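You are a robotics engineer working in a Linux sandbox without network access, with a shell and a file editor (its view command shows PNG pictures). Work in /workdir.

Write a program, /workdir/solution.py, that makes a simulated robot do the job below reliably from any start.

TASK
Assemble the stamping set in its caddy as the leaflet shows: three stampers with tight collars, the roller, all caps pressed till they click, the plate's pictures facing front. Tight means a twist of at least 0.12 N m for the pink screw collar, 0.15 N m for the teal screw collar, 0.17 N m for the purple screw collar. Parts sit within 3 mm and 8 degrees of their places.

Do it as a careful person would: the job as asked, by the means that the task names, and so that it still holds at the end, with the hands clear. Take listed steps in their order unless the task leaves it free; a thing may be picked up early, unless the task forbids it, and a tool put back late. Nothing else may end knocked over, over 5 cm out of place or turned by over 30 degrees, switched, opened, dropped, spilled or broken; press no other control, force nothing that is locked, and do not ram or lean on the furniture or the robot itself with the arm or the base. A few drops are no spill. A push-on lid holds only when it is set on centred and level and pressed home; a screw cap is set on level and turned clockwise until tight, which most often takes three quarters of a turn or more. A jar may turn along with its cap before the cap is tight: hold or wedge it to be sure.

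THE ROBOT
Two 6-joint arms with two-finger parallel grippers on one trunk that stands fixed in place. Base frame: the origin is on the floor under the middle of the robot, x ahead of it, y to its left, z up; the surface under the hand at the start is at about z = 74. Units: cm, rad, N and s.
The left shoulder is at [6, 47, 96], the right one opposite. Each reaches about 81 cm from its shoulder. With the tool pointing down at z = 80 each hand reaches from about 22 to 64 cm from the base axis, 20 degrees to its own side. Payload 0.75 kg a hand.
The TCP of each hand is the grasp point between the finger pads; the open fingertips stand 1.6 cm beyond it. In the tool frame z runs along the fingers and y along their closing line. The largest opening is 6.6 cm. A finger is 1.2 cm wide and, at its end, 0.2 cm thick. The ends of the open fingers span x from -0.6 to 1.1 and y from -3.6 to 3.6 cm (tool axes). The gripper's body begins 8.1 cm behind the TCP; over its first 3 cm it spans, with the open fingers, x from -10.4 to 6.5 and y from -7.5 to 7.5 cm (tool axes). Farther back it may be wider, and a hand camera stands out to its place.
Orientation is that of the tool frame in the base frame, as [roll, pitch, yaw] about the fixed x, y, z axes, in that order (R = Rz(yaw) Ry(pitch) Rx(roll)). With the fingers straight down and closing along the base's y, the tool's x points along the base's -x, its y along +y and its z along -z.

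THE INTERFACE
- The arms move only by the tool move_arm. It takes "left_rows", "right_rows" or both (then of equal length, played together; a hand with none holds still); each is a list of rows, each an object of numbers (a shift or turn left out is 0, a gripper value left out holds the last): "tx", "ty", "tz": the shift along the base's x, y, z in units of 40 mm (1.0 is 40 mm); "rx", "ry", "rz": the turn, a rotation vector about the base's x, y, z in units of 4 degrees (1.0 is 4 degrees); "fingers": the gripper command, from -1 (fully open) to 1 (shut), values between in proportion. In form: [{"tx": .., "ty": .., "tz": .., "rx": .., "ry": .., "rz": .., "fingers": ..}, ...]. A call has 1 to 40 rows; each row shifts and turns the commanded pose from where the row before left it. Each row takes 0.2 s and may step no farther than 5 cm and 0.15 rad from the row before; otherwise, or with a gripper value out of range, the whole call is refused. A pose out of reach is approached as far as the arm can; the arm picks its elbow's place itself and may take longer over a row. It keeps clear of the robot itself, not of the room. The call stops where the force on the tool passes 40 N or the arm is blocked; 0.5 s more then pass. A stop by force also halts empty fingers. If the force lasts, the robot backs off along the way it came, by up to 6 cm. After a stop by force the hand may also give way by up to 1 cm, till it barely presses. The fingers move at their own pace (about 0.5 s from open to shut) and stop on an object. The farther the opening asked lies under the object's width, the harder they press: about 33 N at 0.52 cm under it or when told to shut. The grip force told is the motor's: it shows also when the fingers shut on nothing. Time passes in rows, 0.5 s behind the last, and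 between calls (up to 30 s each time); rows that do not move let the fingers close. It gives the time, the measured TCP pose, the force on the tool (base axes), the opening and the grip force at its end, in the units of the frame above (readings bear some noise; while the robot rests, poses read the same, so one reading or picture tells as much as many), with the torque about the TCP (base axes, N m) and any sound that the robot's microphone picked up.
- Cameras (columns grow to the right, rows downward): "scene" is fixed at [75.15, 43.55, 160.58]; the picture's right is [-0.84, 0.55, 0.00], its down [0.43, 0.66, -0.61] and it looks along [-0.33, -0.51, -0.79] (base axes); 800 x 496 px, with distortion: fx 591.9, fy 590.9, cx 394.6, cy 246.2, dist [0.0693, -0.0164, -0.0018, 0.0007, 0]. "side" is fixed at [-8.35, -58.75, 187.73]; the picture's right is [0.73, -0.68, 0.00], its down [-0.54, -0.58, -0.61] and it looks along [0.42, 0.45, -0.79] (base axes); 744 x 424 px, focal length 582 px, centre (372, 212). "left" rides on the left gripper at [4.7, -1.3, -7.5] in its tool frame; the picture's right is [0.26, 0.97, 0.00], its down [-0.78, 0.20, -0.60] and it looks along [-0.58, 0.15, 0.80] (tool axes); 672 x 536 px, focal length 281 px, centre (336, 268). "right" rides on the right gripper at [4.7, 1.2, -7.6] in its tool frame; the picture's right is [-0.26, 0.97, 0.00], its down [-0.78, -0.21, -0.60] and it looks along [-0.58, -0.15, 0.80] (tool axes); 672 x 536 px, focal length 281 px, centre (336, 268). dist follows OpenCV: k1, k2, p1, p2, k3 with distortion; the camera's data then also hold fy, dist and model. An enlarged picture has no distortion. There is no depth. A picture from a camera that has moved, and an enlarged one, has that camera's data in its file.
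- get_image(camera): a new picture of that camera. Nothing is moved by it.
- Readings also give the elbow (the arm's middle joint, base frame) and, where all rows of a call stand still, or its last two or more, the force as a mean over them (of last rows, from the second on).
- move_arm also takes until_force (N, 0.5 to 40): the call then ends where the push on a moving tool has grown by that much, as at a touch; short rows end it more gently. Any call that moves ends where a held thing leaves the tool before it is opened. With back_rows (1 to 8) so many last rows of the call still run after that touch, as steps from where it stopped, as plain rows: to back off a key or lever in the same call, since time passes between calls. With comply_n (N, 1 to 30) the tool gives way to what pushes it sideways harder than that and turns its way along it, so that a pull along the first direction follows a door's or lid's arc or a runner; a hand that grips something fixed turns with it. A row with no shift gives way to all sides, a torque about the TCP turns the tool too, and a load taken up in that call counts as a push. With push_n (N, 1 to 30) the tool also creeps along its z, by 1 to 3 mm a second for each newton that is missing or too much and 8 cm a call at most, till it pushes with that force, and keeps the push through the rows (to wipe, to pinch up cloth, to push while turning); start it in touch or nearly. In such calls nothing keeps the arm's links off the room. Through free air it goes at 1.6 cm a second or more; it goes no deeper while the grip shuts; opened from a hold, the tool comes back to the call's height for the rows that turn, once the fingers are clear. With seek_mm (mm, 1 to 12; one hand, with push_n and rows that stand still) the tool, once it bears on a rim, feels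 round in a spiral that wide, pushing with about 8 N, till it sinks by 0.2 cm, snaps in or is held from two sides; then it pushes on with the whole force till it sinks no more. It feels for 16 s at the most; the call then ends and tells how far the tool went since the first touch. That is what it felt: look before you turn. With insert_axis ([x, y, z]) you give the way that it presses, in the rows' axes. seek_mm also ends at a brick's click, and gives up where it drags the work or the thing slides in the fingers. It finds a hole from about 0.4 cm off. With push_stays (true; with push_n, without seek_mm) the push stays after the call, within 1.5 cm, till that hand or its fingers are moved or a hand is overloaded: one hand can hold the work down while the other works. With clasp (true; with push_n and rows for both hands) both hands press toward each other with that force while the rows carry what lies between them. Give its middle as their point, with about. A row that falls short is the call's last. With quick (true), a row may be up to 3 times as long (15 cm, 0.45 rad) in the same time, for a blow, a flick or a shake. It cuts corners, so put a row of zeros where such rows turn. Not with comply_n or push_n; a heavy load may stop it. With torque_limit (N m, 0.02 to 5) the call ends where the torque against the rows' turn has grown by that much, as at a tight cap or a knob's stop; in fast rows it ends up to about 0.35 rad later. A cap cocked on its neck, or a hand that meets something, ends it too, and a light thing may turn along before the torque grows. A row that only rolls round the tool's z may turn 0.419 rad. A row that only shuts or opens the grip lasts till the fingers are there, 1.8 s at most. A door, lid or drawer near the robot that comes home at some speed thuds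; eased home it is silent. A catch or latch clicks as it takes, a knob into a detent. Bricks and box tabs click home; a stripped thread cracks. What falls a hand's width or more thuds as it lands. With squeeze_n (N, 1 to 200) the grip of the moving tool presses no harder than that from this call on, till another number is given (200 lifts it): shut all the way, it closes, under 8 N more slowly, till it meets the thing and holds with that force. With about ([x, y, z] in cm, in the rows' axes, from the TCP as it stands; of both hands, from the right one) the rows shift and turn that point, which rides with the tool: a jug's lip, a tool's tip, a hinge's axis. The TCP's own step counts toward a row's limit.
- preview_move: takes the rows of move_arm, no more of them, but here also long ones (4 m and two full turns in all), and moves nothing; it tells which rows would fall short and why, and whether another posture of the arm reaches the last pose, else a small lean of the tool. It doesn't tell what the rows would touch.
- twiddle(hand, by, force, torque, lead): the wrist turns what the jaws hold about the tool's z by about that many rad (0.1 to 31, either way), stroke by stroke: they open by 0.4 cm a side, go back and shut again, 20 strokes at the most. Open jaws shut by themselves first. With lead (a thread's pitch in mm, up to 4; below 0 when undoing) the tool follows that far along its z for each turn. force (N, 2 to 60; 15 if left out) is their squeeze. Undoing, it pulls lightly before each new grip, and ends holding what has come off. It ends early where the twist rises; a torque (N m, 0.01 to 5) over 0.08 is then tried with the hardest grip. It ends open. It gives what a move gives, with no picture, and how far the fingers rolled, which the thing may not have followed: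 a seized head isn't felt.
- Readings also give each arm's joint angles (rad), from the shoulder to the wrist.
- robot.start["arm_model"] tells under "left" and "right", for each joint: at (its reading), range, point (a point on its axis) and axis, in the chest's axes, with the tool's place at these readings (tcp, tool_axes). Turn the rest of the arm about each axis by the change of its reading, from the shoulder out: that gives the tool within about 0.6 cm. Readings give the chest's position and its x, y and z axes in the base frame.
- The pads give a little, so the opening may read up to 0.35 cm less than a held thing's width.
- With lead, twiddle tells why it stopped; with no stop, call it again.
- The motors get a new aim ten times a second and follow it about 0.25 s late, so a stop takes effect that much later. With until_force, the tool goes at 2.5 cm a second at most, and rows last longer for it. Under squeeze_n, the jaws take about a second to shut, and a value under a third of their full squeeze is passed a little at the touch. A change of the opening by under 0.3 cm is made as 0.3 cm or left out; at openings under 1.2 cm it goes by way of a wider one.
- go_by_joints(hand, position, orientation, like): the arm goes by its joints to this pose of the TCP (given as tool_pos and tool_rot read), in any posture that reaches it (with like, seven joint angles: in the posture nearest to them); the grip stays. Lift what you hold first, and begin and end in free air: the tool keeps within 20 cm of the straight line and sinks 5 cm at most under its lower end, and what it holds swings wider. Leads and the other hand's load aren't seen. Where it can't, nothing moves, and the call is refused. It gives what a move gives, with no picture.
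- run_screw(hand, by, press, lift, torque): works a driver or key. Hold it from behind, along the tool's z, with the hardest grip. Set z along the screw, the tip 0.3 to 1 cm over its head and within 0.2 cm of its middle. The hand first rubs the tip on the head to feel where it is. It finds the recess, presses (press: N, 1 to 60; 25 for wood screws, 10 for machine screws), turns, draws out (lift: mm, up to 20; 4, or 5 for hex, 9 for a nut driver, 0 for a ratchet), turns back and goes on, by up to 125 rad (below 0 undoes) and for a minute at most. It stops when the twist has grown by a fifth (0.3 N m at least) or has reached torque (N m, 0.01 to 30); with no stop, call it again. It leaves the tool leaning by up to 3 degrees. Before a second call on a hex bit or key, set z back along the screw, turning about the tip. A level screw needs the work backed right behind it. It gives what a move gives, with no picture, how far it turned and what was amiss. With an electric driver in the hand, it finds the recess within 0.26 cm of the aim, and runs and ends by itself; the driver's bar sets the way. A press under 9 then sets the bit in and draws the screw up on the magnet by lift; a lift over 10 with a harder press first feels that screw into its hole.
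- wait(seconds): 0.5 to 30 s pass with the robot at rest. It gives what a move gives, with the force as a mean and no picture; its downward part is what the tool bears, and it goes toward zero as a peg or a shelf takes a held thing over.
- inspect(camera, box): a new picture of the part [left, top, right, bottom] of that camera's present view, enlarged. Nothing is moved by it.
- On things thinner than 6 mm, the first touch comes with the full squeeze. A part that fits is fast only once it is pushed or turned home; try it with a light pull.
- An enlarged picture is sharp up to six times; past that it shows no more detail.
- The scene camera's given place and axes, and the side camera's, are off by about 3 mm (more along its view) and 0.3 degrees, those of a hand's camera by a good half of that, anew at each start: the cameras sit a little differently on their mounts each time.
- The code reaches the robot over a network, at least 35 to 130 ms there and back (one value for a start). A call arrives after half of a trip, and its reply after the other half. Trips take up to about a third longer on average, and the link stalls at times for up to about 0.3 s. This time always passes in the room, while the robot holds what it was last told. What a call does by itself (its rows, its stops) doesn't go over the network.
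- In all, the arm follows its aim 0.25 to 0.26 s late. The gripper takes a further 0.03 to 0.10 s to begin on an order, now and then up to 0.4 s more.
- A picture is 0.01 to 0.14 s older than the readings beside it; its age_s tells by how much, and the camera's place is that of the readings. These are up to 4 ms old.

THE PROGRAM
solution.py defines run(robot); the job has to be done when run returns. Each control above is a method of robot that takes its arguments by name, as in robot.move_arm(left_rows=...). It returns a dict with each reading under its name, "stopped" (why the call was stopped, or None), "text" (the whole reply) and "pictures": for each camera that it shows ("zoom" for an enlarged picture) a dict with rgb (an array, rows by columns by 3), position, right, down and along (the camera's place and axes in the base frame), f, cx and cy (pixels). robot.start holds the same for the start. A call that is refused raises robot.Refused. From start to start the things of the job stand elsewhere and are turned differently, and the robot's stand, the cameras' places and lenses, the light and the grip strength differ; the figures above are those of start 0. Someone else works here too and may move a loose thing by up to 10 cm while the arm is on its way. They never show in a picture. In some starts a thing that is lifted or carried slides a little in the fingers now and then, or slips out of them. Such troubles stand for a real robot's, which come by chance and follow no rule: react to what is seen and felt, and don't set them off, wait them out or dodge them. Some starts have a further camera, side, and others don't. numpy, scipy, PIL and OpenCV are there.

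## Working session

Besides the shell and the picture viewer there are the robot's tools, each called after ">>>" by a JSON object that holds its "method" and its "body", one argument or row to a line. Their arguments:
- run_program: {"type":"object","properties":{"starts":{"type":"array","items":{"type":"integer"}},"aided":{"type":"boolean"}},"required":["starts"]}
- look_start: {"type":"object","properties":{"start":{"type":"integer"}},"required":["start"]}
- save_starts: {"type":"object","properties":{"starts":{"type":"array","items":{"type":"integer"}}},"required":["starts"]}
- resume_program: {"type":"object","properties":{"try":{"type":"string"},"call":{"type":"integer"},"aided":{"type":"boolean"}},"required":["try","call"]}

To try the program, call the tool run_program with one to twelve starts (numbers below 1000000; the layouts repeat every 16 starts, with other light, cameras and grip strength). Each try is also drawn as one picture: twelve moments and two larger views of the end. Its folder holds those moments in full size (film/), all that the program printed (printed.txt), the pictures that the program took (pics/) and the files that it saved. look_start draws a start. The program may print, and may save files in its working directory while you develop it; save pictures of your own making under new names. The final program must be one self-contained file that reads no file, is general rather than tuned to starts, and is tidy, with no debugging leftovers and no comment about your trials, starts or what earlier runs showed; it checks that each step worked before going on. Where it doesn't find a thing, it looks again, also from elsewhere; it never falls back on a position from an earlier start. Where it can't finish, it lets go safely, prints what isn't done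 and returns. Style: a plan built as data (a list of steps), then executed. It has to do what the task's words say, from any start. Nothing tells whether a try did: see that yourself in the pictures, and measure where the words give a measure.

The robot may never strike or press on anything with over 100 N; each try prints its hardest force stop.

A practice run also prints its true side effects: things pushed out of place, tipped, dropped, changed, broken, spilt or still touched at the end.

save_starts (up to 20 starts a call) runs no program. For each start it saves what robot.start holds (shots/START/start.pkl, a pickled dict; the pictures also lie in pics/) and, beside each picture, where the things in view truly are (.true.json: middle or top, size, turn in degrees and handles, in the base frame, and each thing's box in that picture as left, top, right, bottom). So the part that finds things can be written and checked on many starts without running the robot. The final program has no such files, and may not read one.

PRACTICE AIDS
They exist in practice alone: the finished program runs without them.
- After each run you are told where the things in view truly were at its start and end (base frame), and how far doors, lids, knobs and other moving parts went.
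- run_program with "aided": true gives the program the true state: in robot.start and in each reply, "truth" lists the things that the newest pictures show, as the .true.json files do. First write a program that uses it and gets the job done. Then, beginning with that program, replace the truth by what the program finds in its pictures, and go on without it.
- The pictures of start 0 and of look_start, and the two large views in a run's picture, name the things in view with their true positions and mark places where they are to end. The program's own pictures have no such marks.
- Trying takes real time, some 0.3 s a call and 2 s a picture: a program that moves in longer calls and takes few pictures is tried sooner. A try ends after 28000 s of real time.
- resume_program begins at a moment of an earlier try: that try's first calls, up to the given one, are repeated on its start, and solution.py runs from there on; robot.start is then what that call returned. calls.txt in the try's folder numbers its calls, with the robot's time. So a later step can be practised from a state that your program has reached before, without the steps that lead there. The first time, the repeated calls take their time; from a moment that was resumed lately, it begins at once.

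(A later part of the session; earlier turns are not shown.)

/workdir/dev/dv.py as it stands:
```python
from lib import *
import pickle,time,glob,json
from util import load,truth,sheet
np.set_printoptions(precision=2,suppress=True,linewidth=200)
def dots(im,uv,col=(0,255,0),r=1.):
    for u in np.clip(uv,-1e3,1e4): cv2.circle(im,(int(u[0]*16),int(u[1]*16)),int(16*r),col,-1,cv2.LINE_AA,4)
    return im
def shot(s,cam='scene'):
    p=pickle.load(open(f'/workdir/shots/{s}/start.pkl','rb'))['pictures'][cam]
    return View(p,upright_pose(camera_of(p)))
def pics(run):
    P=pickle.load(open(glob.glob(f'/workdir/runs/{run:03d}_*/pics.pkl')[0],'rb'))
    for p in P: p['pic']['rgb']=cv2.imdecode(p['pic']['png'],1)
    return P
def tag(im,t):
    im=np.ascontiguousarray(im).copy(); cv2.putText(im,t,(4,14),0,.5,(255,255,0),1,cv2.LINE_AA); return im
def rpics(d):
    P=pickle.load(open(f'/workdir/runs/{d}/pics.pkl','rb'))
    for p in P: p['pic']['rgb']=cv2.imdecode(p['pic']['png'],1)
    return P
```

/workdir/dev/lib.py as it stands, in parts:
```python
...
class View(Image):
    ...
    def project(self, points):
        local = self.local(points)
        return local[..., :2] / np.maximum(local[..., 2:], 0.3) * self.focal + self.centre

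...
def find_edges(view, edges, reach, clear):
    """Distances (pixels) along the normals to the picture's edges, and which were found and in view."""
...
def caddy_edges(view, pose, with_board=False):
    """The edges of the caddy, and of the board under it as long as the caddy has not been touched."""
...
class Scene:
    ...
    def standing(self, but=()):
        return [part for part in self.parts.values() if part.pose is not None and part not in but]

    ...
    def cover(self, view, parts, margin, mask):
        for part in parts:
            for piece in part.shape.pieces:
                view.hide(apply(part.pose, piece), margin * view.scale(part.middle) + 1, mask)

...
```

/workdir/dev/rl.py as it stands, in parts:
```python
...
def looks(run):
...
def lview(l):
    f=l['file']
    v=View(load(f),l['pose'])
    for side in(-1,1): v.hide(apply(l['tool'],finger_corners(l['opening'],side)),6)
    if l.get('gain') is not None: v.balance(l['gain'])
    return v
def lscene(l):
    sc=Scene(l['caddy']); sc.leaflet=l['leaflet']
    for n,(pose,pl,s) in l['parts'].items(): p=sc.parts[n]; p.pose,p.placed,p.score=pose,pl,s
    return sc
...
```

```bash
cd /workdir/dev; cat lv.py; cat ../src/35_caddy.py; python lg.py 055 2006 0 150 | head -40
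```

```text
from rl import *
import sys
# lv.py PART RUN:N ... : crops round a part with its believed pose
name=sys.argv[1].replace('_',' '); ims=[]
for a in sys.argv[2:]:
    run,n=a.split(':'); L=looks(run); l=min(L,key=lambda l:abs(l['n']-int(n))); v=lview(l); sc=lscene(l); p=sc.parts[name]
    t=l['truth'][name]; c=np.array(t['centre'])+l['off']
    crop=v.crop(c,6,26); im=np.ascontiguousarray(np.clip(crop.rgb,0,255).astype(np.uint8))
    ev=(np.clip(crop.evidence(p.shape.colour),0,1)*255).astype(np.uint8)[...,None].repeat(3,2)
    if p.pose is not None: drawpart(ev,crop,p.shape,p.pose)
    ims.append(cv2.resize(np.vstack([tag(im,a[3:]),ev]),(320,640))); print(l['n'],l['gain'])
cv2.imwrite('/workdir/tmp/a.png',np.hstack(ims)[...,::-1])
# ---------------------------------------------------------------- the caddy and its board
# The caddy's frame lies in the middle of its top, x away from the robot.

CADDY_HALF, CADDY_HEIGHT, CHAMFER = np.array([5.31, 13.21]), 2.4, 0.23
BOARD_MIDDLE, BOARD_HALF, BOARD_HEIGHT = np.array([-5.0, 0.0]), np.array([14.9, 31.4]), 0.8
SOCKETS = {'pink': (-1.9, 10.3), 'teal': (-1.9, 3.9), 'purple': (-1.9, -3.3), 'yellow': (-1.9, -10.3)}
SOCKET_SIZES = {'pink': 1.11, 'teal': 1.51, 'purple': 1.91, 'yellow': 0.885}
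SLOT_MIDDLE, SLOT_HALF, SLOT_DEPTH = np.array([3.7, 0.5]), np.array([0.15, 3.05]), 1.6
TABLE_HEIGHT = 74.0
SURE_SUPPORT, LEAST_SUPPORT = 0.92, 0.65


def leaning_in_slot(seat, lean, depth):
    """The plate's pose when it is only this deep in its slot and leans toward the robot by so many degrees."""
    return seat @ shift((SLOT_DEPTH - depth) * Z) @ turn(Y, -rad(lean))


def side_points(middle, normal, distance, half_length, count):
    """Points along a straight side, each with that side's normal."""
    places = np.linspace(-half_length, half_length, count)[:, None] * np.cross(Z, normal)
    return np.c_[np.r_[middle, 0] + normal * distance + places, np.tile(normal, (count, 1))]


def rectangle_points(middle, half, corner, spacing):
    sides = []
    for axis, sign in itertools.product((0, 1), (-1, 1)):
        length = half[1 - axis] - corner
        if length > 0:
            sides.append(side_points(middle, sign * np.eye(3)[axis], half[axis], length, int(2 * length / spacing) + 2))
    return np.concatenate(sides)


def caddy_rim():
    """Points on the edges of the caddy's top, and the walls' outward normals."""
    holes = [rectangle_points(SLOT_MIDDLE, SLOT_HALF, 0.2, 0.35),
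             *(side_points(SLOT_MIDDLE, end, SLOT_HALF[1], 0.06, 3) for end in (-Y, Y))]
    for colour, middle in SOCKETS.items():
        size = SOCKET_SIZES[colour]
        sides, half, count = (14, 0.0, 1) if colour == 'yellow' else (6, 0.42 * size, 4)
        holes += [side_points(middle, normal, size, half, count)
                  for normal in compass(np.arange(sides) * 2 * np.pi / sides)]
    rim = np.r_[rectangle_points((0, 0), CADDY_HALF, 1.4, 0.6), np.concatenate(holes) * [1, 1, 1, -1, -1, -1]]
    return rim[:, :3], rim[:, 3:]


CADDY_RIM = caddy_rim()
BOARD_RIM = np.split(rectangle_points(BOARD_MIDDLE, BOARD_HALF, 1.4, 1.2), 2, 1)


def picture_normals(view, points, tangents, outward):
    """Unit normals in the picture of the edges through the points, on their outward side."""
    pixels = view.project(points)
    along = unit(view.project(points + 0.01 * tangents) - pixels)
    normals = along[:, ::-1] * [-1, 1]
    return normals * np.sign(((view.project(points + 0.01 * outward) - pixels) * normals).sum(1))[:, None]


def caddy_edges(view, pose, with_board=False):
    """The edges of the caddy, and of the board under it as long as the caddy has not been touched."""
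    eye = apply(inv(pose), view.eye[None])[0]
    points, walls = CADDY_RIM
    chamfer_seen = ((walls + Z) * (eye - points)).sum(1, keepdims=True) > 0
    top = points - CHAMFER * np.where(chamfer_seen, Z, walls)
    points, sides = BOARD_RIM if with_board else np.zeros((2, 0, 3))
    side_seen = (sides * (eye - points)).sum(1, keepdims=True) > 0
    board = points - Z * (CADDY_HEIGHT + BOARD_HEIGHT / 2 * side_seen)
    points, outward = apply(pose, np.r_[top, board]), np.r_[walls, sides] @ pose[:3, :3].T
    style = np.r_[np.full(len(top), DARKER), np.full(len(board), WARMER)]
    return Edges(points, picture_normals(view, points, np.cross(Z, outward), outward), style)


def caddy_pattern():
    """Points on the bright caddy (+1) and on the dark board and in the sockets (-1)."""
    top, board = rectangle_points((0, 0), CADDY_HALF, 1.0, 1.0), -CADDY_HEIGHT * Z
    bright = [top[:, :3] - top[:, 3:] * inset for inset in (0.5, 1.2)]
    dark = [top[:, :3] + top[:, 3:] * offset + board for offset in (2.2, 3.6)]
    ring = compass(np.arange(8) * np.pi / 4)
    for colour, middle in SOCKETS.items():
        bright.append(np.r_[middle, 0] + ring * (SOCKET_SIZES[colour] + 0.8))
        dark.append(np.r_[middle, 0] + ring * SOCKET_SIZES[colour] * 0.55)
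    bright, dark = np.concatenate(bright), np.concatenate(dark)
    return np.r_[bright, dark], np.r_[np.ones(len(bright)), -np.ones(len(dark))]


CADDY_PATTERN = caddy_pattern()
CADDY_TINT = np.array([1.05, 1.0, 0.91])


def white_balance(view, caddy):
    """The gains for red, green and blue that give the caddy's top its true tint, or None if too little of it shows."""
    points, signs = CADDY_PATTERN
    pixels = view.project(apply(caddy, points[signs > 0]))
    colours = view.sample(view.rgb, pixels)[view.sample(view.clear, pixels) > 0]
    if len(colours) < 30:
        return None
    gain = CADDY_TINT / np.maximum(np.median(colours, 0), 1)
    return gain / gain.mean()


def caddy_look(view):
    """High on the cream caddy, low on the grey board and on coloured things."""
    warmth = view.feature('warmth')
    return view.feature('light') + 2 * np.minimum(warmth, 0.15) - 2 * np.maximum(view.feature('saturation') - 0.25, 0)


def find_caddy(view):
    """The caddy's pose from a view of the whole table, or None."""
    height = TABLE_HEIGHT + BOARD_HEIGHT + CADDY_HEIGHT
    look, found = caddy_look(view), []
    for x, y in itertools.product((36, 46, 56), (-22, -10, 2, 14)):
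        def place(amounts):
            return shift(np.array([x, y, height]) + amounts * [1, 1, 0]) @ turn(Z, amounts[:, 2])
        amounts, score = best_placing(view, look, *CADDY_PATTERN, place, np.array([4, 4, 0.15]), 500, 4)
        found.append((score, place(amounts[None])[0]))
    score, pose = max(found, key=lambda item: item[0])
    fit = fit_edges([view], partial(caddy_edges, with_board=True), pose, np.diag([1, 1, 0, 0, 0, 0.05]), (6, 4, 3, 2, 2))
    return fit.pose if score > 0.55 and fit.support > 0.35 else None


def fit_caddy(view, caddy, freedom, mask, with_board=False):
    """Fits the caddy, which may seem off by the freedom's twists about the eye; its own edges give the support."""
    def place(amounts):
        return nudge(shift(view.eye), amounts @ freedom.T) @ shift(-view.eye) @ caddy

    doubt = view.focal[0] * norm(freedom[3:]) + view.scale(caddy[:3, 3]) * norm(freedom[:3])
    reaches, fits = [r for r in (14, 10, 7, 5) if r < 1.5 * doubt] + [4, 3, 2, 2], []
    for seed in range(8 if doubt > 14 else 1):
        start = caddy
        if seed:
            spread = np.full(freedom.shape[1], 1.2)
            start = place(best_placing(view, caddy_look(view), *CADDY_PATTERN, place, spread, seed=seed)[0][None])[0]
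        fit = fit_edges([view], partial(caddy_edges, with_board=with_board), start, freedom, reaches, view.eye, [mask])
        offsets, found, in_view = find_edges(view, caddy_edges(view, fit.pose), 2, mask)
        fits.append(replace(fit, support=(found & (np.abs(offsets) < 1.2)).sum() / max(in_view.sum(), 25), count=in_view.sum()))
        if fits[-1].support > SURE_SUPPORT or (seed > 1 and max(fit.count for fit in fits) < 25):
            break
    return max(fits, key=lambda fit: fit.support)


def sliding_freedom(view, caddy, reach):
    """The twists about the eye by which the caddy may have slid on the board."""
    turning = np.r_[np.cross(Z, view.eye - caddy[:3, 3]), Z] / 15
    return reach * np.c_[np.eye(6)[:, :2], turning]


LEAFLET_HALF, LEAFLET_LEAN = 21.0, rad(30)


def leaflet_pattern():
    """Points on the white leaflet (+1) and on the table in front of it and beside it (-1)."""
    across, up = np.linspace(-1, 1, 30)[:, None] * Y, np.sin(LEAFLET_LEAN) * X + np.cos(LEAFLET_LEAN) * Z
    white = [across * (LEAFLET_HALF - 0.7) + up * height for height in (0.6, 1.5)]
    wood = [across * (LEAFLET_HALF + 3) - X * ahead for ahead in (0.6, 1.5)]
    for side, height in itertools.product((-Y, Y), (1, 2, 3, 4, 5)):
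        white.append([side * (LEAFLET_HALF - inset) + up * height for inset in (0.7, 2.0)])
        wood.append([side * (LEAFLET_HALF + offset) + up * height for offset in (0.7, 2.0)])
    white, wood = np.concatenate(white), np.concatenate(wood)
    return np.r_[white, wood], np.r_[np.ones(len(white)), -np.ones(len(wood))]


def find_leaflet(views, caddy):
    """The pose of the middle of the leaflet's lower edge, or None."""
    points, signs = leaflet_pattern()
    beyond = caddy @ shift([BOARD_MIDDLE[0] + BOARD_HALF[0] + 8, 0, -CADDY_HEIGHT - BOARD_HEIGHT])

    def place(amounts):
        return beyond @ shift(amounts * [1, 1, 0]) @ turn(Z, amounts[:, 2])

    found = []
    for view in views:
        amounts, score = best_placing(view, -10 * view.feature('saturation'), points, signs, place, np.array([3, 8, 0.15]))
        pose = place(amounts[None])[0]
        found.append((score * view.sample(view.clear, view.project(apply(pose, points))).mean() ** 0.5, pose))
    score, pose = max(found, key=lambda item: item[0])
    return pose if score > 0.5 else None


 #137 survey 20s caddy [53.71 -2.36 77.2 ] leaflet [71.43 -3.83]
 teal barrel [68.48 21.2 75.58] s0.84 az -10 err [-0.22 -0.45 -0.02] tilt 88/88
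 handle [ 70.73 -32.28 75.93] s0.89 az -9 err [ 0.02 -0.03 0.03] tilt 80/80
STEP 1 put teal barrel #137 t165
 grasp left tilt 39 az -10 camz -0.6 q [-0.42 1.13 0.83 0.3 0.57 -0.39] h4.4 rise 3.3 66 9.3s
 #143 locate s0.84 [68.69 21.59 75.62] err [-0.01 -0.05 0.02] tilt 87/88
 grasp left tilt 40 az -10 camz -0.6 q [-0.41 1.13 0.85 0.3 0.55 -0.39] h4.4 rise 3.3 66 0.0s
 #149 locate s0.84 [68.69 21.53 75.66] err [-0.02 -0.11 0.06] tilt 87/88
```

```bash
cd /workdir/dev; cat ../src/30_view.py
```

```text
# ---------------------------------------------------------------- pictures

# Each colour's span of hues and the margin round it, in degrees; the saturations between which it
# begins to count; and by how much glare may have washed it out.
HUES = {'pink': (324, 361, 13, 0.14, 0.3, 1.3), 'teal': (163, 200, 13, 0.2, 0.36, 1.0),
        'purple': (252, 299, 12, 0.16, 0.3, 1.0), 'yellow': (36.5, 57, 7, 0.44, 0.58, 0.0)}
LEAFLET_ZONE, BOARD_ZONE = 1, 2


def ramp(value, low, high):
    return np.clip((value - low) / (high - low), 0, 1)


def camera_of(picture):
    return make_pose(picture['position'], np.array([picture[k] for k in ('right', 'down', 'along')]).T)


def upright_pose(pose):
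    """The pose with its axes made exactly square."""
    return make_pose(pose[:3, 3], Rotation.from_matrix(pose[:3, :3]).as_matrix())


class Image:
    """Pixels and the feature maps made from them.

    Fineness is in pixels per cm; clear marks the usable pixels; zones number the backgrounds.
    """

    def __init__(self, rgb, fineness=None):
        self.rgb, self.fineness, self.maps = rgb, fineness, {}
        self.clear = np.ones(rgb.shape[:2], np.uint8)
        self.zones = np.zeros_like(self.clear)

    def balance(self, gain):
        """Scales red, green and blue; a channel that is overexposed stays so."""
        curves = [np.interp(np.arange(256), (0, 190, 255), (0, min(190 * g, 254), 255)) for g in gain]
        self.rgb, self.maps = cv2.LUT(self.rgb, np.dstack(curves).round().astype(np.uint8)), {}

    def feature(self, name):
        if name not in self.maps:
            self.maps[name] = self.compute(name).astype(np.float32)
        return self.maps[name]

    def compute(self, name):
        if name == 'smooth':
            return cv2.GaussianBlur(self.rgb.astype(np.float32), (0, 0), 0.8)
        smooth = self.feature('smooth')
        if name == 'hsv':
            return cv2.cvtColor(smooth / 255, cv2.COLOR_RGB2HSV)
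        if name == 'light':
            return np.log(smooth.mean(2) + 15)
        if name == 'warmth':
            return np.log((smooth[..., 0] + 15) / (smooth[..., 2] + 15))
        if name == 'blue':
            red, green, blue = np.moveaxis(smooth, 2, 0)
            blueness = (blue - np.maximum(green, 2 * red - green)) / (blue + 30)
            behind = [blueness[self.zones == zone] for zone in np.unique(self.zones)]
            usual = np.clip(max(np.percentile(values, 35) for values in behind if values.size > blueness.size / 12), 0, 0.13)
            return ramp(blueness, usual + 0.03, usual + 0.2)
        hue, saturation, value = np.moveaxis(self.feature('hsv'), 2, 0)
        if name == 'saturation':
            return saturation
        if name == 'pale':
            return self.paleness() * ramp(saturation, 0.4, 0.28)
        low, high, margin, pale, full, washed = HUES[name]
        fitting = ramp(np.abs(wrap(hue - (low + high) / 2, 360)) - (high - low) / 2, margin, 0)
        saturation = saturation * (1 + washed * ramp(value, 0.88, 0.98))
        return fitting * ramp(saturation, pale, full) * ramp(saturation * value, 0.02, 0.05)

    def paleness(self):
        """How much whiter each pixel is than any background that may lie behind it."""
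        result = np.ones(self.clear.shape, np.float32)
        margin = np.ones((2 * int(0.25 * self.fineness) + 3,) * 2, np.uint8)
        for zone in np.unique(self.zones):
            inside = (self.zones == zone) & (self.clear > 0)
            if inside.sum() > self.fineness ** 2:
                filled = np.where(inside[..., None], self.rgb, np.median(self.rgb[inside], 0).astype(np.uint8))
                behind = cv2.medianBlur(filled, min(int(4.5 * self.fineness) * 2 + 1, 255))
                red, _, blue = np.moveaxis(np.log((self.feature('smooth') + 15) / (behind + 15.0)), 2, 0)
                greyer = (1.6 * (blue - red) + 0.3 * np.minimum(red, 0)) * (zone != BOARD_ZONE)
                whiter = ramp(np.maximum(blue, greyer), 0.03, 0.2)
                near = cv2.dilate((self.zones == zone).astype(np.uint8), margin) > 0
                result[near] = np.minimum(result, whiter)[near]
        return result

    def evidence(self, colour):
        """How much each pixel looks like a part of this colour, the glints on it included."""
        likeness = self.feature(colour)
        if colour in ('pale', 'blue'):
            return likeness
        if (colour, 'glints') not in self.maps:
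            light, glints = self.feature('light'), np.zeros_like(likeness)
            for outline in cv2.findContours((likeness > 0.5).astype(np.uint8), cv2.RETR_EXTERNAL, cv2.CHAIN_APPROX_SIMPLE)[0]:
                if len(outline) > 8:
                    hull = cv2.fillConvexPoly(np.zeros_like(self.clear), cv2.convexHull(outline), 1) > 0
                    usual = np.median(light[hull & (likeness > 0.5)])
                    glints[hull] = ramp(light[hull], usual + 0.2, usual + 0.5) * ramp(self.feature('warmth')[hull], 0.25, 0.12)
            self.maps[colour, 'glints'] = np.maximum(likeness, 0.8 * glints)
        return self.maps[colour, 'glints']


class View(Image):
    """A picture and the pose of its camera."""

    def __init__(self, picture, pose):
        self.pose, self.registered, rgb = pose, False, picture['rgb']
        self.focal = np.array([picture['f'], picture.get('fy', picture['f'])])
        self.centre = np.array([picture['cx'], picture['cy']]) - 0.5
        if 'dist' in picture:
            matrix = np.array([[self.focal[0], 0, self.centre[0]], [0, self.focal[1], self.centre[1]], [0, 0, 1]])
            rgb = cv2.undistort(rgb, matrix, np.asarray(picture['dist'], float))
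        super().__init__(rgb)

    def crop(self, point, half, fineness):
        """The view straight toward a point, out to half cm from it, at no more than this fineness."""
        along = unit(point - self.eye)
        right = unit(np.cross(self.pose[:3, 1], along))
        axes, distance = np.c_[right, np.cross(along, right), along], norm(point - self.eye)
        native = self.scale(point)
        fineness = min(fineness, max(native, 8.0))
        size, focal = 2 * int(half * fineness), fineness * distance
        grid = np.dstack([*(np.indices((size, size))[::-1] - (size - 1) / 2) / focal, np.ones((size, size))])
        pixels = self.project(self.eye + grid @ axes.T * distance)
        rgb = cv2.GaussianBlur(self.rgb, (0, 0), 0.4 * native / fineness) if native > 1.3 * fineness else self.rgb
        crop = View({'rgb': self.sample(rgb, pixels), 'f': focal, 'cx': size / 2, 'cy': size / 2}, make_pose(self.eye, axes))
        crop.fineness = fineness
        crop.clear = (self.sample(self.clear.astype(np.float32), pixels) > 0.99).astype(np.uint8)
        return crop

    @property
    def eye(self):
        return self.pose[:3, 3]

    def local(self, points):
        return (points - self.eye) @ self.pose[:3, :3]

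    def project(self, points):
        local = self.local(points)
        return local[..., :2] / np.maximum(local[..., 2:], 0.3) * self.focal + self.centre

    def scale(self, point):
        """Pixels per cm at this point."""
        return self.focal[0] / max(self.local(point)[2], 1.0)

    def on_level(self, pixels, height):
        rays = np.concatenate([(pixels - self.centre) / self.focal, np.ones_like(pixels[..., :1])], -1)
        rays = rays @ self.pose[:3, :3].T
        return self.eye + rays * (height - self.eye[2]) / np.minimum(rays[..., 2:], -1e-3)

    @staticmethod
    def sample(image, pixels):
        flat = np.clip(pixels, -1e4, 1e4).astype(np.float32).reshape(-1, pixels.shape[-2], 2)
        values = cv2.remap(image, flat, None, cv2.INTER_LINEAR)
        return values.reshape(pixels.shape[:-1] + image.shape[2:])

    def hide(self, points, margin, mask=None, value=0):
        """Blanks the convex body with these corners, and margin pixels round it."""
        local = self.local(points)
        ahead, behind = local[local[:, 2] >= 0.5], local[local[:, 2] < 0.5]
        if not len(ahead):
            return
        share = (ahead[:, None, 2:] - 0.5) / (ahead[:, None, 2:] - behind[None, :, 2:])
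        local = np.r_[ahead, (ahead[:, None] + share * (behind[None] - ahead[:, None])).reshape(-1, 3)]
        hull = cv2.convexHull(np.round(local[:, :2] / local[:, 2:] * self.focal + self.centre).astype(np.int32))
        mask = self.clear if mask is None else mask
        cv2.fillConvexPoly(mask, hull, value)
        cv2.polylines(mask, [hull], True, value, max(1, int(2 * margin)))


@dataclass
class Edges:
    """Points on a model's edges, the outward normals in the picture and what to look for there."""
    points: np.ndarray
    normals: np.ndarray
    style: np.ndarray
    colour: str = ''


OUTLINE, CREASE, DARKER, WARMER = range(4)


def edge_strength(view, edges, pixels):
    """How much each place along each normal (at half-pixel steps) looks like the edge sought."""
    def fall(values, gap):
        padded = np.pad(values, [(0, 0), (gap, gap)] + [(0, 0)] * (values.ndim - 2), 'edge')
        return padded[:, :-2 * gap], padded[:, 2 * gap:]

    if not edges.colour:
        darker = np.subtract(*fall(view.sample(view.feature('light'), pixels), 2))
        warmer = -np.subtract(*fall(view.sample(view.feature('warmth'), pixels), 2))
        return np.where(edges.style[:, None] == DARKER, darker, warmer)
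    inner, outer = fall(view.sample(view.feature('smooth'), pixels), 2)
    contrast = norm(inner - outer, axis=-1) / (0.5 * norm(inner + outer, axis=-1) + 50)
    on_outline = edges.style[:, None] == OUTLINE
    if edges.colour == 'pale':
        bluer = (inner - outer)[..., 2] / (0.5 * (inner + outer)[..., 2] + 30)
        greyer = -np.subtract(*fall(view.sample(view.feature('saturation'), pixels), 2))
        return np.where(on_outline, 1.5 * (np.maximum(bluer, 0) + np.maximum(greyer, 0)), contrast)
    inside, outside = fall(view.sample(view.feature(edges.colour), pixels), 5)
    return contrast * np.where(on_outline, inside * (1 - 0.85 * outside), np.maximum(inside, outside))


def find_edges(view, edges, reach, clear):
    """Distances (pixels) along the normals to the picture's edges, and which were found and in view."""
    steps = np.arange(-np.ceil(reach) - 2.5, np.ceil(reach) + 2.6, 0.5)
    middles = view.project(edges.points)
    pixels = middles[:, None] + steps[:, None] * edges.normals[:, None]
    usable = view.sample(clear, pixels) > 0
    strength = edge_strength(view, edges, pixels)
    peaks = (strength >= np.roll(strength, 1, 1)) & (strength >= np.roll(strength, -1, 1))
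    peaks &= (np.abs(steps) <= reach) & np.roll(usable, 3, 1) & np.roll(usable, -3, 1)
    best = np.clip(np.argmax(strength * peaks * np.exp(-0.7 * (steps / reach) ** 2), 1), 1, len(steps) - 2)
    rows = np.arange(len(best))
    before, peak, after = (strength[rows, best + k] for k in (-1, 0, 1))
    offsets = steps[best] + 0.25 * np.clip((before - after) / np.minimum(before - 2 * peak + after, -1e-6), -1, 1)
    middle = len(steps) // 2
    in_view = usable[:, middle - 3] & usable[:, middle + 3] & (view.local(edges.points)[:, 2] > 2)
    return offsets, in_view & peaks[rows, best] & (peak > 0.025), in_view


@dataclass
class Fit:
    pose: np.ndarray
    information: np.ndarray
    support: float
    count: int


def fit_edges(views, model, pose, freedom, reaches, pivot=None, masks=None):
    """Fits a pose to the edges in the views.

    model(view, pose) gives the edges; freedom is the 6 x n matrix whose columns are the
    twists about the pivot, one standard deviation long, by which the pose may be off.
    """
    pivot = pose[:3, 3] if pivot is None else pivot
    start, amounts = shift(-pivot) @ pose, np.zeros(freedom.shape[1])
    masks = masks or [view.clear for view in views]
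    information, support, count = np.zeros((6, 6)), 0.0, 0
    for reach in reaches:
        slopes, offsets, count = [np.zeros((0, 6))], [np.zeros(0)], 0
        for view, clear in zip(views, masks):
            edges = model(view, pose)
            if not len(edges.points):
                continue
            offset, found, in_view = find_edges(view, edges, reach, clear)
            local, normals = view.local(edges.points[found]), edges.normals[found] * view.focal
            along = np.c_[normals, -(normals * local[:, :2]).sum(1) / local[:, 2]] / local[:, 2:]
            along = along @ view.pose[:3, :3].T
            slopes.append(np.c_[along, np.cross(edges.points[found] - pivot - freedom[:3] @ amounts, along)])
            offsets.append(offset[found])
            count += in_view.sum()
        slopes, offsets = np.concatenate(slopes), np.concatenate(offsets)
        design, change, width = slopes @ freedom, np.zeros_like(amounts), max(0.3 * reach, 0.6)
        weights = np.ones(len(offsets))
        for spread in (2 * width, width, width, width):
            weights = 1 / (1 + ((offsets - design @ change) / spread) ** 2) ** 2 / (2 * width) ** 2
            normal = design.T @ (design * weights[:, None]) + np.eye(len(amounts))
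            change = np.linalg.solve(normal, design.T @ (weights * offsets) - amounts)
        amounts = amounts + change
        twist = freedom @ amounts
        pose = make_pose(pivot + twist[:3], rotation_of(twist[3:])) @ start
        information = slopes.T @ (slopes * weights[:, None])
        support = (np.abs(offsets - design @ change) < 0.6 * reach).sum() / max(count, 1)
    return Fit(pose, information, support, count)


def best_placing(view, feature, points, signs, place, spread, tries=1500, rounds=5, seed=0):
    """Searches by sampling for the placing at which a pattern of signs best matches a feature map.

    place(amounts) gives the poses of the pattern's points for rows of amounts.
    """
    random = np.random.default_rng(seed)
    image = np.dstack([cv2.GaussianBlur(feature, (0, 0), 1.5), view.clear.astype(np.float32)])
    middle, scatter, best, score = np.zeros(len(spread)), np.diag(spread), None, -1.0
    for _ in range(rounds):
        amounts = middle + random.standard_normal((tries, len(spread))) @ scatter.T
        amounts[0] = middle if best is None else best
        values, seen = np.moveaxis(view.sample(image, view.project(apply(place(amounts), points))), -1, 0)
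        total = seen.sum(1, keepdims=True) + 1e-6
        values = values - (values * seen).sum(1, keepdims=True) / total
        pattern = signs - (signs * seen).sum(1, keepdims=True) / total
        scores = (values * pattern * seen).sum(1) / np.sqrt(
            (values ** 2 * seen).sum(1) * (pattern ** 2 * seen).sum(1) + 1.0)
        scores *= np.minimum(total[:, 0] / (0.35 * len(points)), 1)
        elite = amounts[np.argsort(-scores)[:25]]
        best, score = elite[0], scores.max()
        middle = elite[:5].mean(0)
        scatter = np.linalg.cholesky(np.cov(elite.T) + np.diag((0.02 * spread) ** 2))
    return best, score
```

```bash
cd /workdir/dev; cat rl.py; cat > cf.py <<'E'
from rl import *
import sys
# cf.py RUN N.. : caddy edges in a look
run=sys.argv[1]; L=looks(run); ims=[]
for n in sys.argv[2:]:
    l=min(L,key=lambda l:abs(l['n']-int(n))); v=lview(l); sc=lscene(l)
    S=2; im=cv2.resize(np.ascontiguousarray(v.rgb),None,fx=S,fy=S,interpolation=cv2.INTER_CUBIC)
    mask=v.clear.copy(); sc.cover(v,sc.standing(),0.25,mask)
    e=caddy_edges(v,sc.caddy); off,found,inv_=find_edges(v,e,2,mask)
    for p,o,f,i in zip(v.project(e.points),off,found,inv_):
        if i: cv2.circle(im,tuple(((p+.5)*S).astype(int)),2,(0,255,0) if f and abs(o)<1.2 else (255,0,0),-1)
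    print(l['n'],inv_.sum(),(found&(abs(off)<1.2)).sum(),v.eye)
    ims.append(im)
cv2.imwrite('/workdir/tmp/a.png',np.hstack(ims)[...,::-1])
E
python cf.py 055_start2006 252
```

```text
from dv import *
from util import load
def looks(run):
    d=glob.glob(f'/workdir/runs/{run}*')[0]; L=pickle.load(open(d+'/looks.pkl','rb'))
    import os
    F=sorted([f for f in glob.glob(d+'/pics/*.png') if f.endswith(('left.png','right.png')) and not os.path.basename(f).startswith('000')],key=lambda f:int(os.path.basename(f).split('_')[0]))
    if len(F)!=len(L): print('pics',len(F),'looks',len(L))
    for l,f in zip(L[::-1],F[::-1]): l['file']=f
    G={}
    for l in L:
        if l.get('gain') is None and G.get(l['hand']) is None: G[l['hand']]=white_balance(lview(l),l['caddy'])
    for l in L:
        if l.get('gain') is None: l['gain']=G.get(l['hand'])
    return L
def lview(l):
    f=l['file']
    v=View(load(f),l['pose'])
    for side in(-1,1): v.hide(apply(l['tool'],finger_corners(l['opening'],side)),6)
    if l.get('gain') is not None: v.balance(l['gain'])
    return v
def lscene(l):
    sc=Scene(l['caddy']); sc.leaflet=l['leaflet']
    for n,(pose,pl,s) in l['parts'].items(): p=sc.parts[n]; p.pose,p.placed,p.score=pose,pl,s
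    return sc
def drawpart(im,v,shape,pose,col=(0,255,0)):
    for _,px in outlines(v,shape,pose): cv2.polylines(im,[np.round(px*16).astype(np.int32)],True,col,1,cv2.LINE_AA,4)
    return im
def up(im,k): return cv2.resize(im,None,fx=k,fy=k,interpolation=cv2.INTER_CUBIC)
252 59 8 [47.95 15.83 86.31]
```

View /workdir/tmp/a.png

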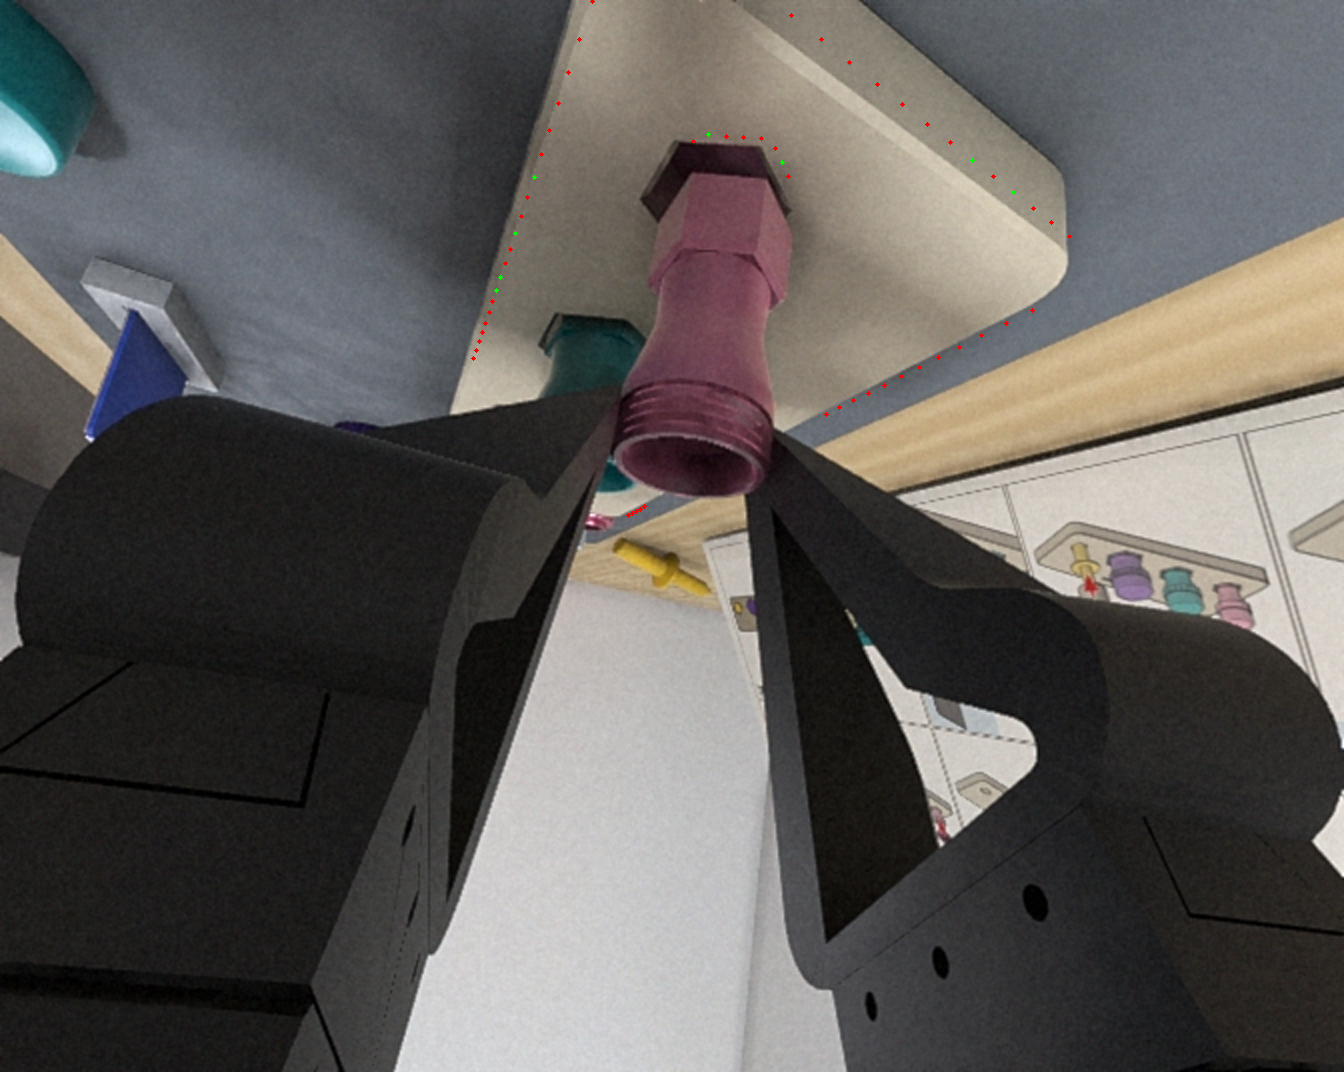

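```bash
cd /workdir/dev; grep -n "look" ../runs/055_start2006/log.txt | head -70 | cut -c1-110; for r in 2007 2008 2011; do grep -c "not registered" ../runs/055_start$r/log.txt; done; cat ../runs/055_start2006/pics/000_left.json; echo; cat ../runs/055_start2007/pics/000_left.json
```

```text
1:   #13 look left: not registered
2:   #16 look left: not registered
3:   #19 look left: not registered
4:   #53 look left: not registered
10:   #143 look left: not registered
13:   #149 look left: not registered
15:   #155 look left: not registered
17:   #157 look left: not registered
20:   #162 look left: not registered
23:   #165 look left: not registered
28:   #175 look left: not registered
31:   #181 look left: not registered
33:   #187 look left: not registered
35:   #189 look left: not registered
47:   #224 look left: not registered
50:   #228 look left: not registered
52:   #236 look left: not registered
54:   #238 look left: not registered
57:   #243 look left: not registered
59:   #252 look left: not registered
63:   #256 look left: not registered
107:   #379 look left: not registered
113:   #389 look left: not registered
115:   #392 look left: not registered
127:   #420 look left: not registered
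130:   #426 look left: not registered
132:   #434 look left: not registered
134:   #436 look left: not registered
146:   #473 look left: not registered
149:   #477 look left: not registered
152:   #483 look left: not registered
154:   #485 look left: not registered
157:   #490 look left: not registered
159:   #493 look left: not registered
171:   #513 look left: not registered
174:   #517 look left: not registered
177:   #525 look left: not registered
179:   #527 look left: not registered
192:   #548 look left: not registered
196:   #554 look left: not registered
198:   #560 look left: not registered
200:   #562 look left: not registered
213:   #587 look left: not registered
216:   #591 look left: not registered
218:   #597 look left: not registered
220:   #599 look left: not registered
51
19
28
{"position": [22.29, 8.93, 114.48], "right": [-0.2518, 0.9677, 0.0147], "down": [0.781, 0.1942, 0.5935], "along": [0.5714, 0.1609, -0.8047], "f": 280.7, "cx": 336.0, "cy": 268.0, "age_s": 0.116}
{"position": [23.83, 2.24, 113.23], "right": [-0.2509, 0.9678, 0.0174], "down": [0.7807, 0.1917, 0.5948], "along": [0.5723, 0.1629, -0.8037], "f": 280.7, "cx": 336.0, "cy": 268.0, "age_s": 0.045}
```

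```bash
cd /workdir/dev; cat > cf.py <<'E'
from rl import *
import sys
# cf.py RUN N.. : caddy edges in a look
run=sys.argv[1]; L=looks(run); ims=[]
for n in sys.argv[2:]:
    l=min(L,key=lambda l:abs(l['n']-int(n))); v=lview(l); sc=lscene(l)
    S=1; im=cv2.resize(np.ascontiguousarray(v.rgb),None,fx=S,fy=S,interpolation=cv2.INTER_CUBIC)
    mask=v.clear.copy(); sc.cover(v,sc.standing(),0.25,mask)
    e=caddy_edges(v,sc.caddy,True); off,found,inv_=find_edges(v,e,2,mask)
    for p,o,f,i in zip(v.project(e.points),off,found,inv_):
        if i: cv2.circle(im,tuple(((p+.5)*S).astype(int)),1,(0,255,0) if f and abs(o)<1.2 else (255,0,0),-1)
    print(l['n'],inv_.sum(),(found&(abs(off)<1.2)).sum(),v.eye)
    ims.append(tag(im,str(l['n'])))
while len(ims)%3: ims.append(0*ims[0])
cv2.imwrite('/workdir/tmp/a.png',np.vstack([np.hstack(ims[i:i+3]) for i in range(0,len(ims),3)])[...,::-1])
E
python - <<'E'
from rl import *
L=looks('055_start2006'); print([(l['n'],l['hand'][0]) for l in L[:45]])
E
python cf.py 055_start2006 10 13 16 19 22 25
```

```text
[(10, 'l'), (13, 'l'), (16, 'l'), (19, 'l'), (22, 'l'), (25, 'l'), (30, 'r'), (33, 'r'), (36, 'r'), (39, 'r'), (42, 'r'), (45, 'r'), (50, 'l'), (53, 'l'), (56, 'l'), (59, 'l'), (62, 'l'), (65, 'l'), (68, 'l'), (71, 'l'), (74, 'l'), (77, 'l'), (80, 'l'), (83, 'l'), (88, 'r'), (91, 'r'), (94, 'r'), (97, 'r'), (100, 'r'), (103, 'r'), (106, 'r'), (109, 'r'), (112, 'r'), (115, 'r'), (118, 'r'), (121, 'r'), (143, 'l'), (149, 'l'), (155, 'l'), (157, 'l'), (162, 'l'), (165, 'l'), (175, 'l'), (181, 'l'), (187, 'l')]
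10 314 267 [ 36.6    8.62 105.92]
13 270 57 [40.87  4.05 97.77]
16 289 62 [43.52 14.91 97.72]
19 202 10 [47.06  6.74 94.7 ]
22 132 96 [43.07 10.37 98.38]
25 223 179 [41.08  4.16 96.51]
```

View /workdir/tmp/a.png

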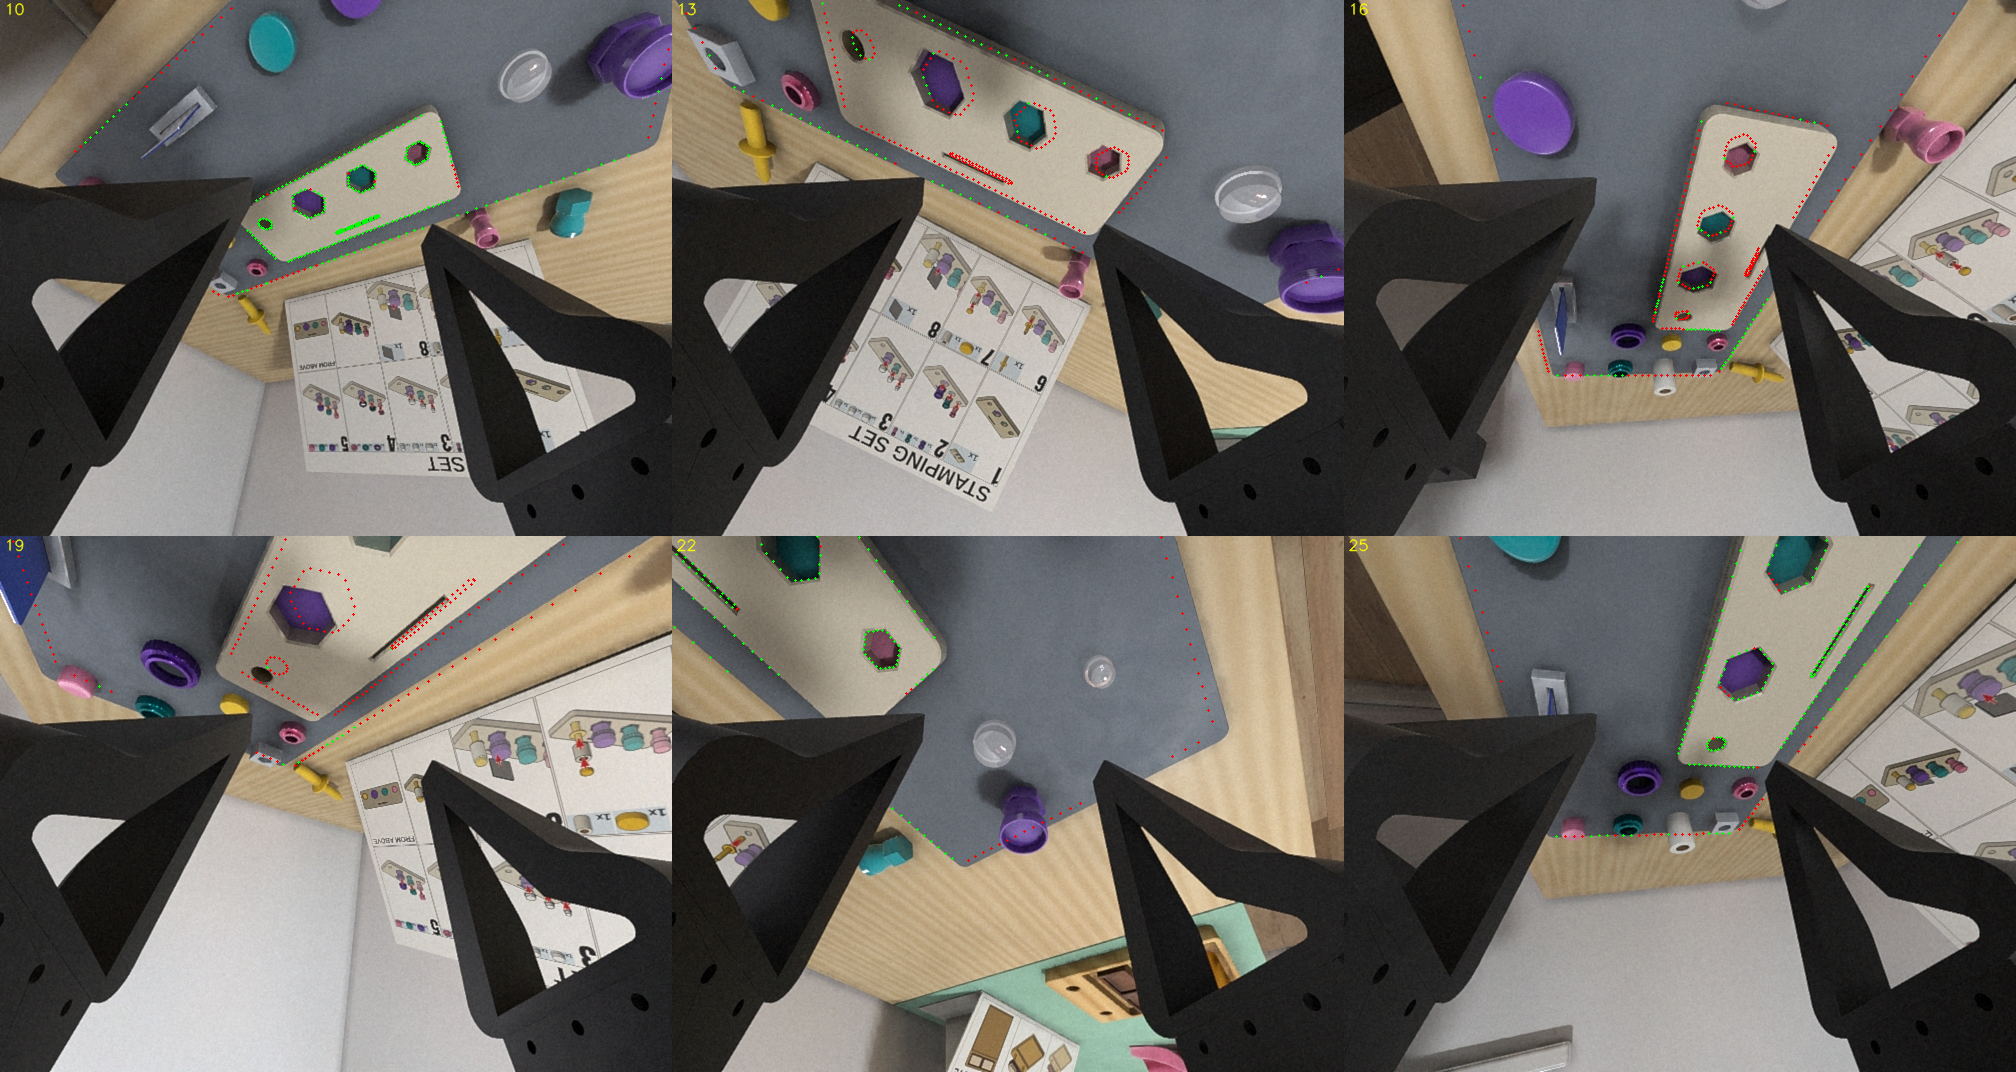

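```bash
cd /workdir/dev; python cf.py 055_start2006 30 33 36 68 71 77
```

```text
30 287 284 [ 37.46 -15.97 104.47]
33 266 259 [40.82 -8.19 97.89]
36 303 295 [ 43.38 -19.62  97.76]
68 312 290 [ 36.63  10.78 104.7 ]
71 269 256 [40.74  4.06 97.79]
77 202 182 [47.08  6.95 94.74]
```

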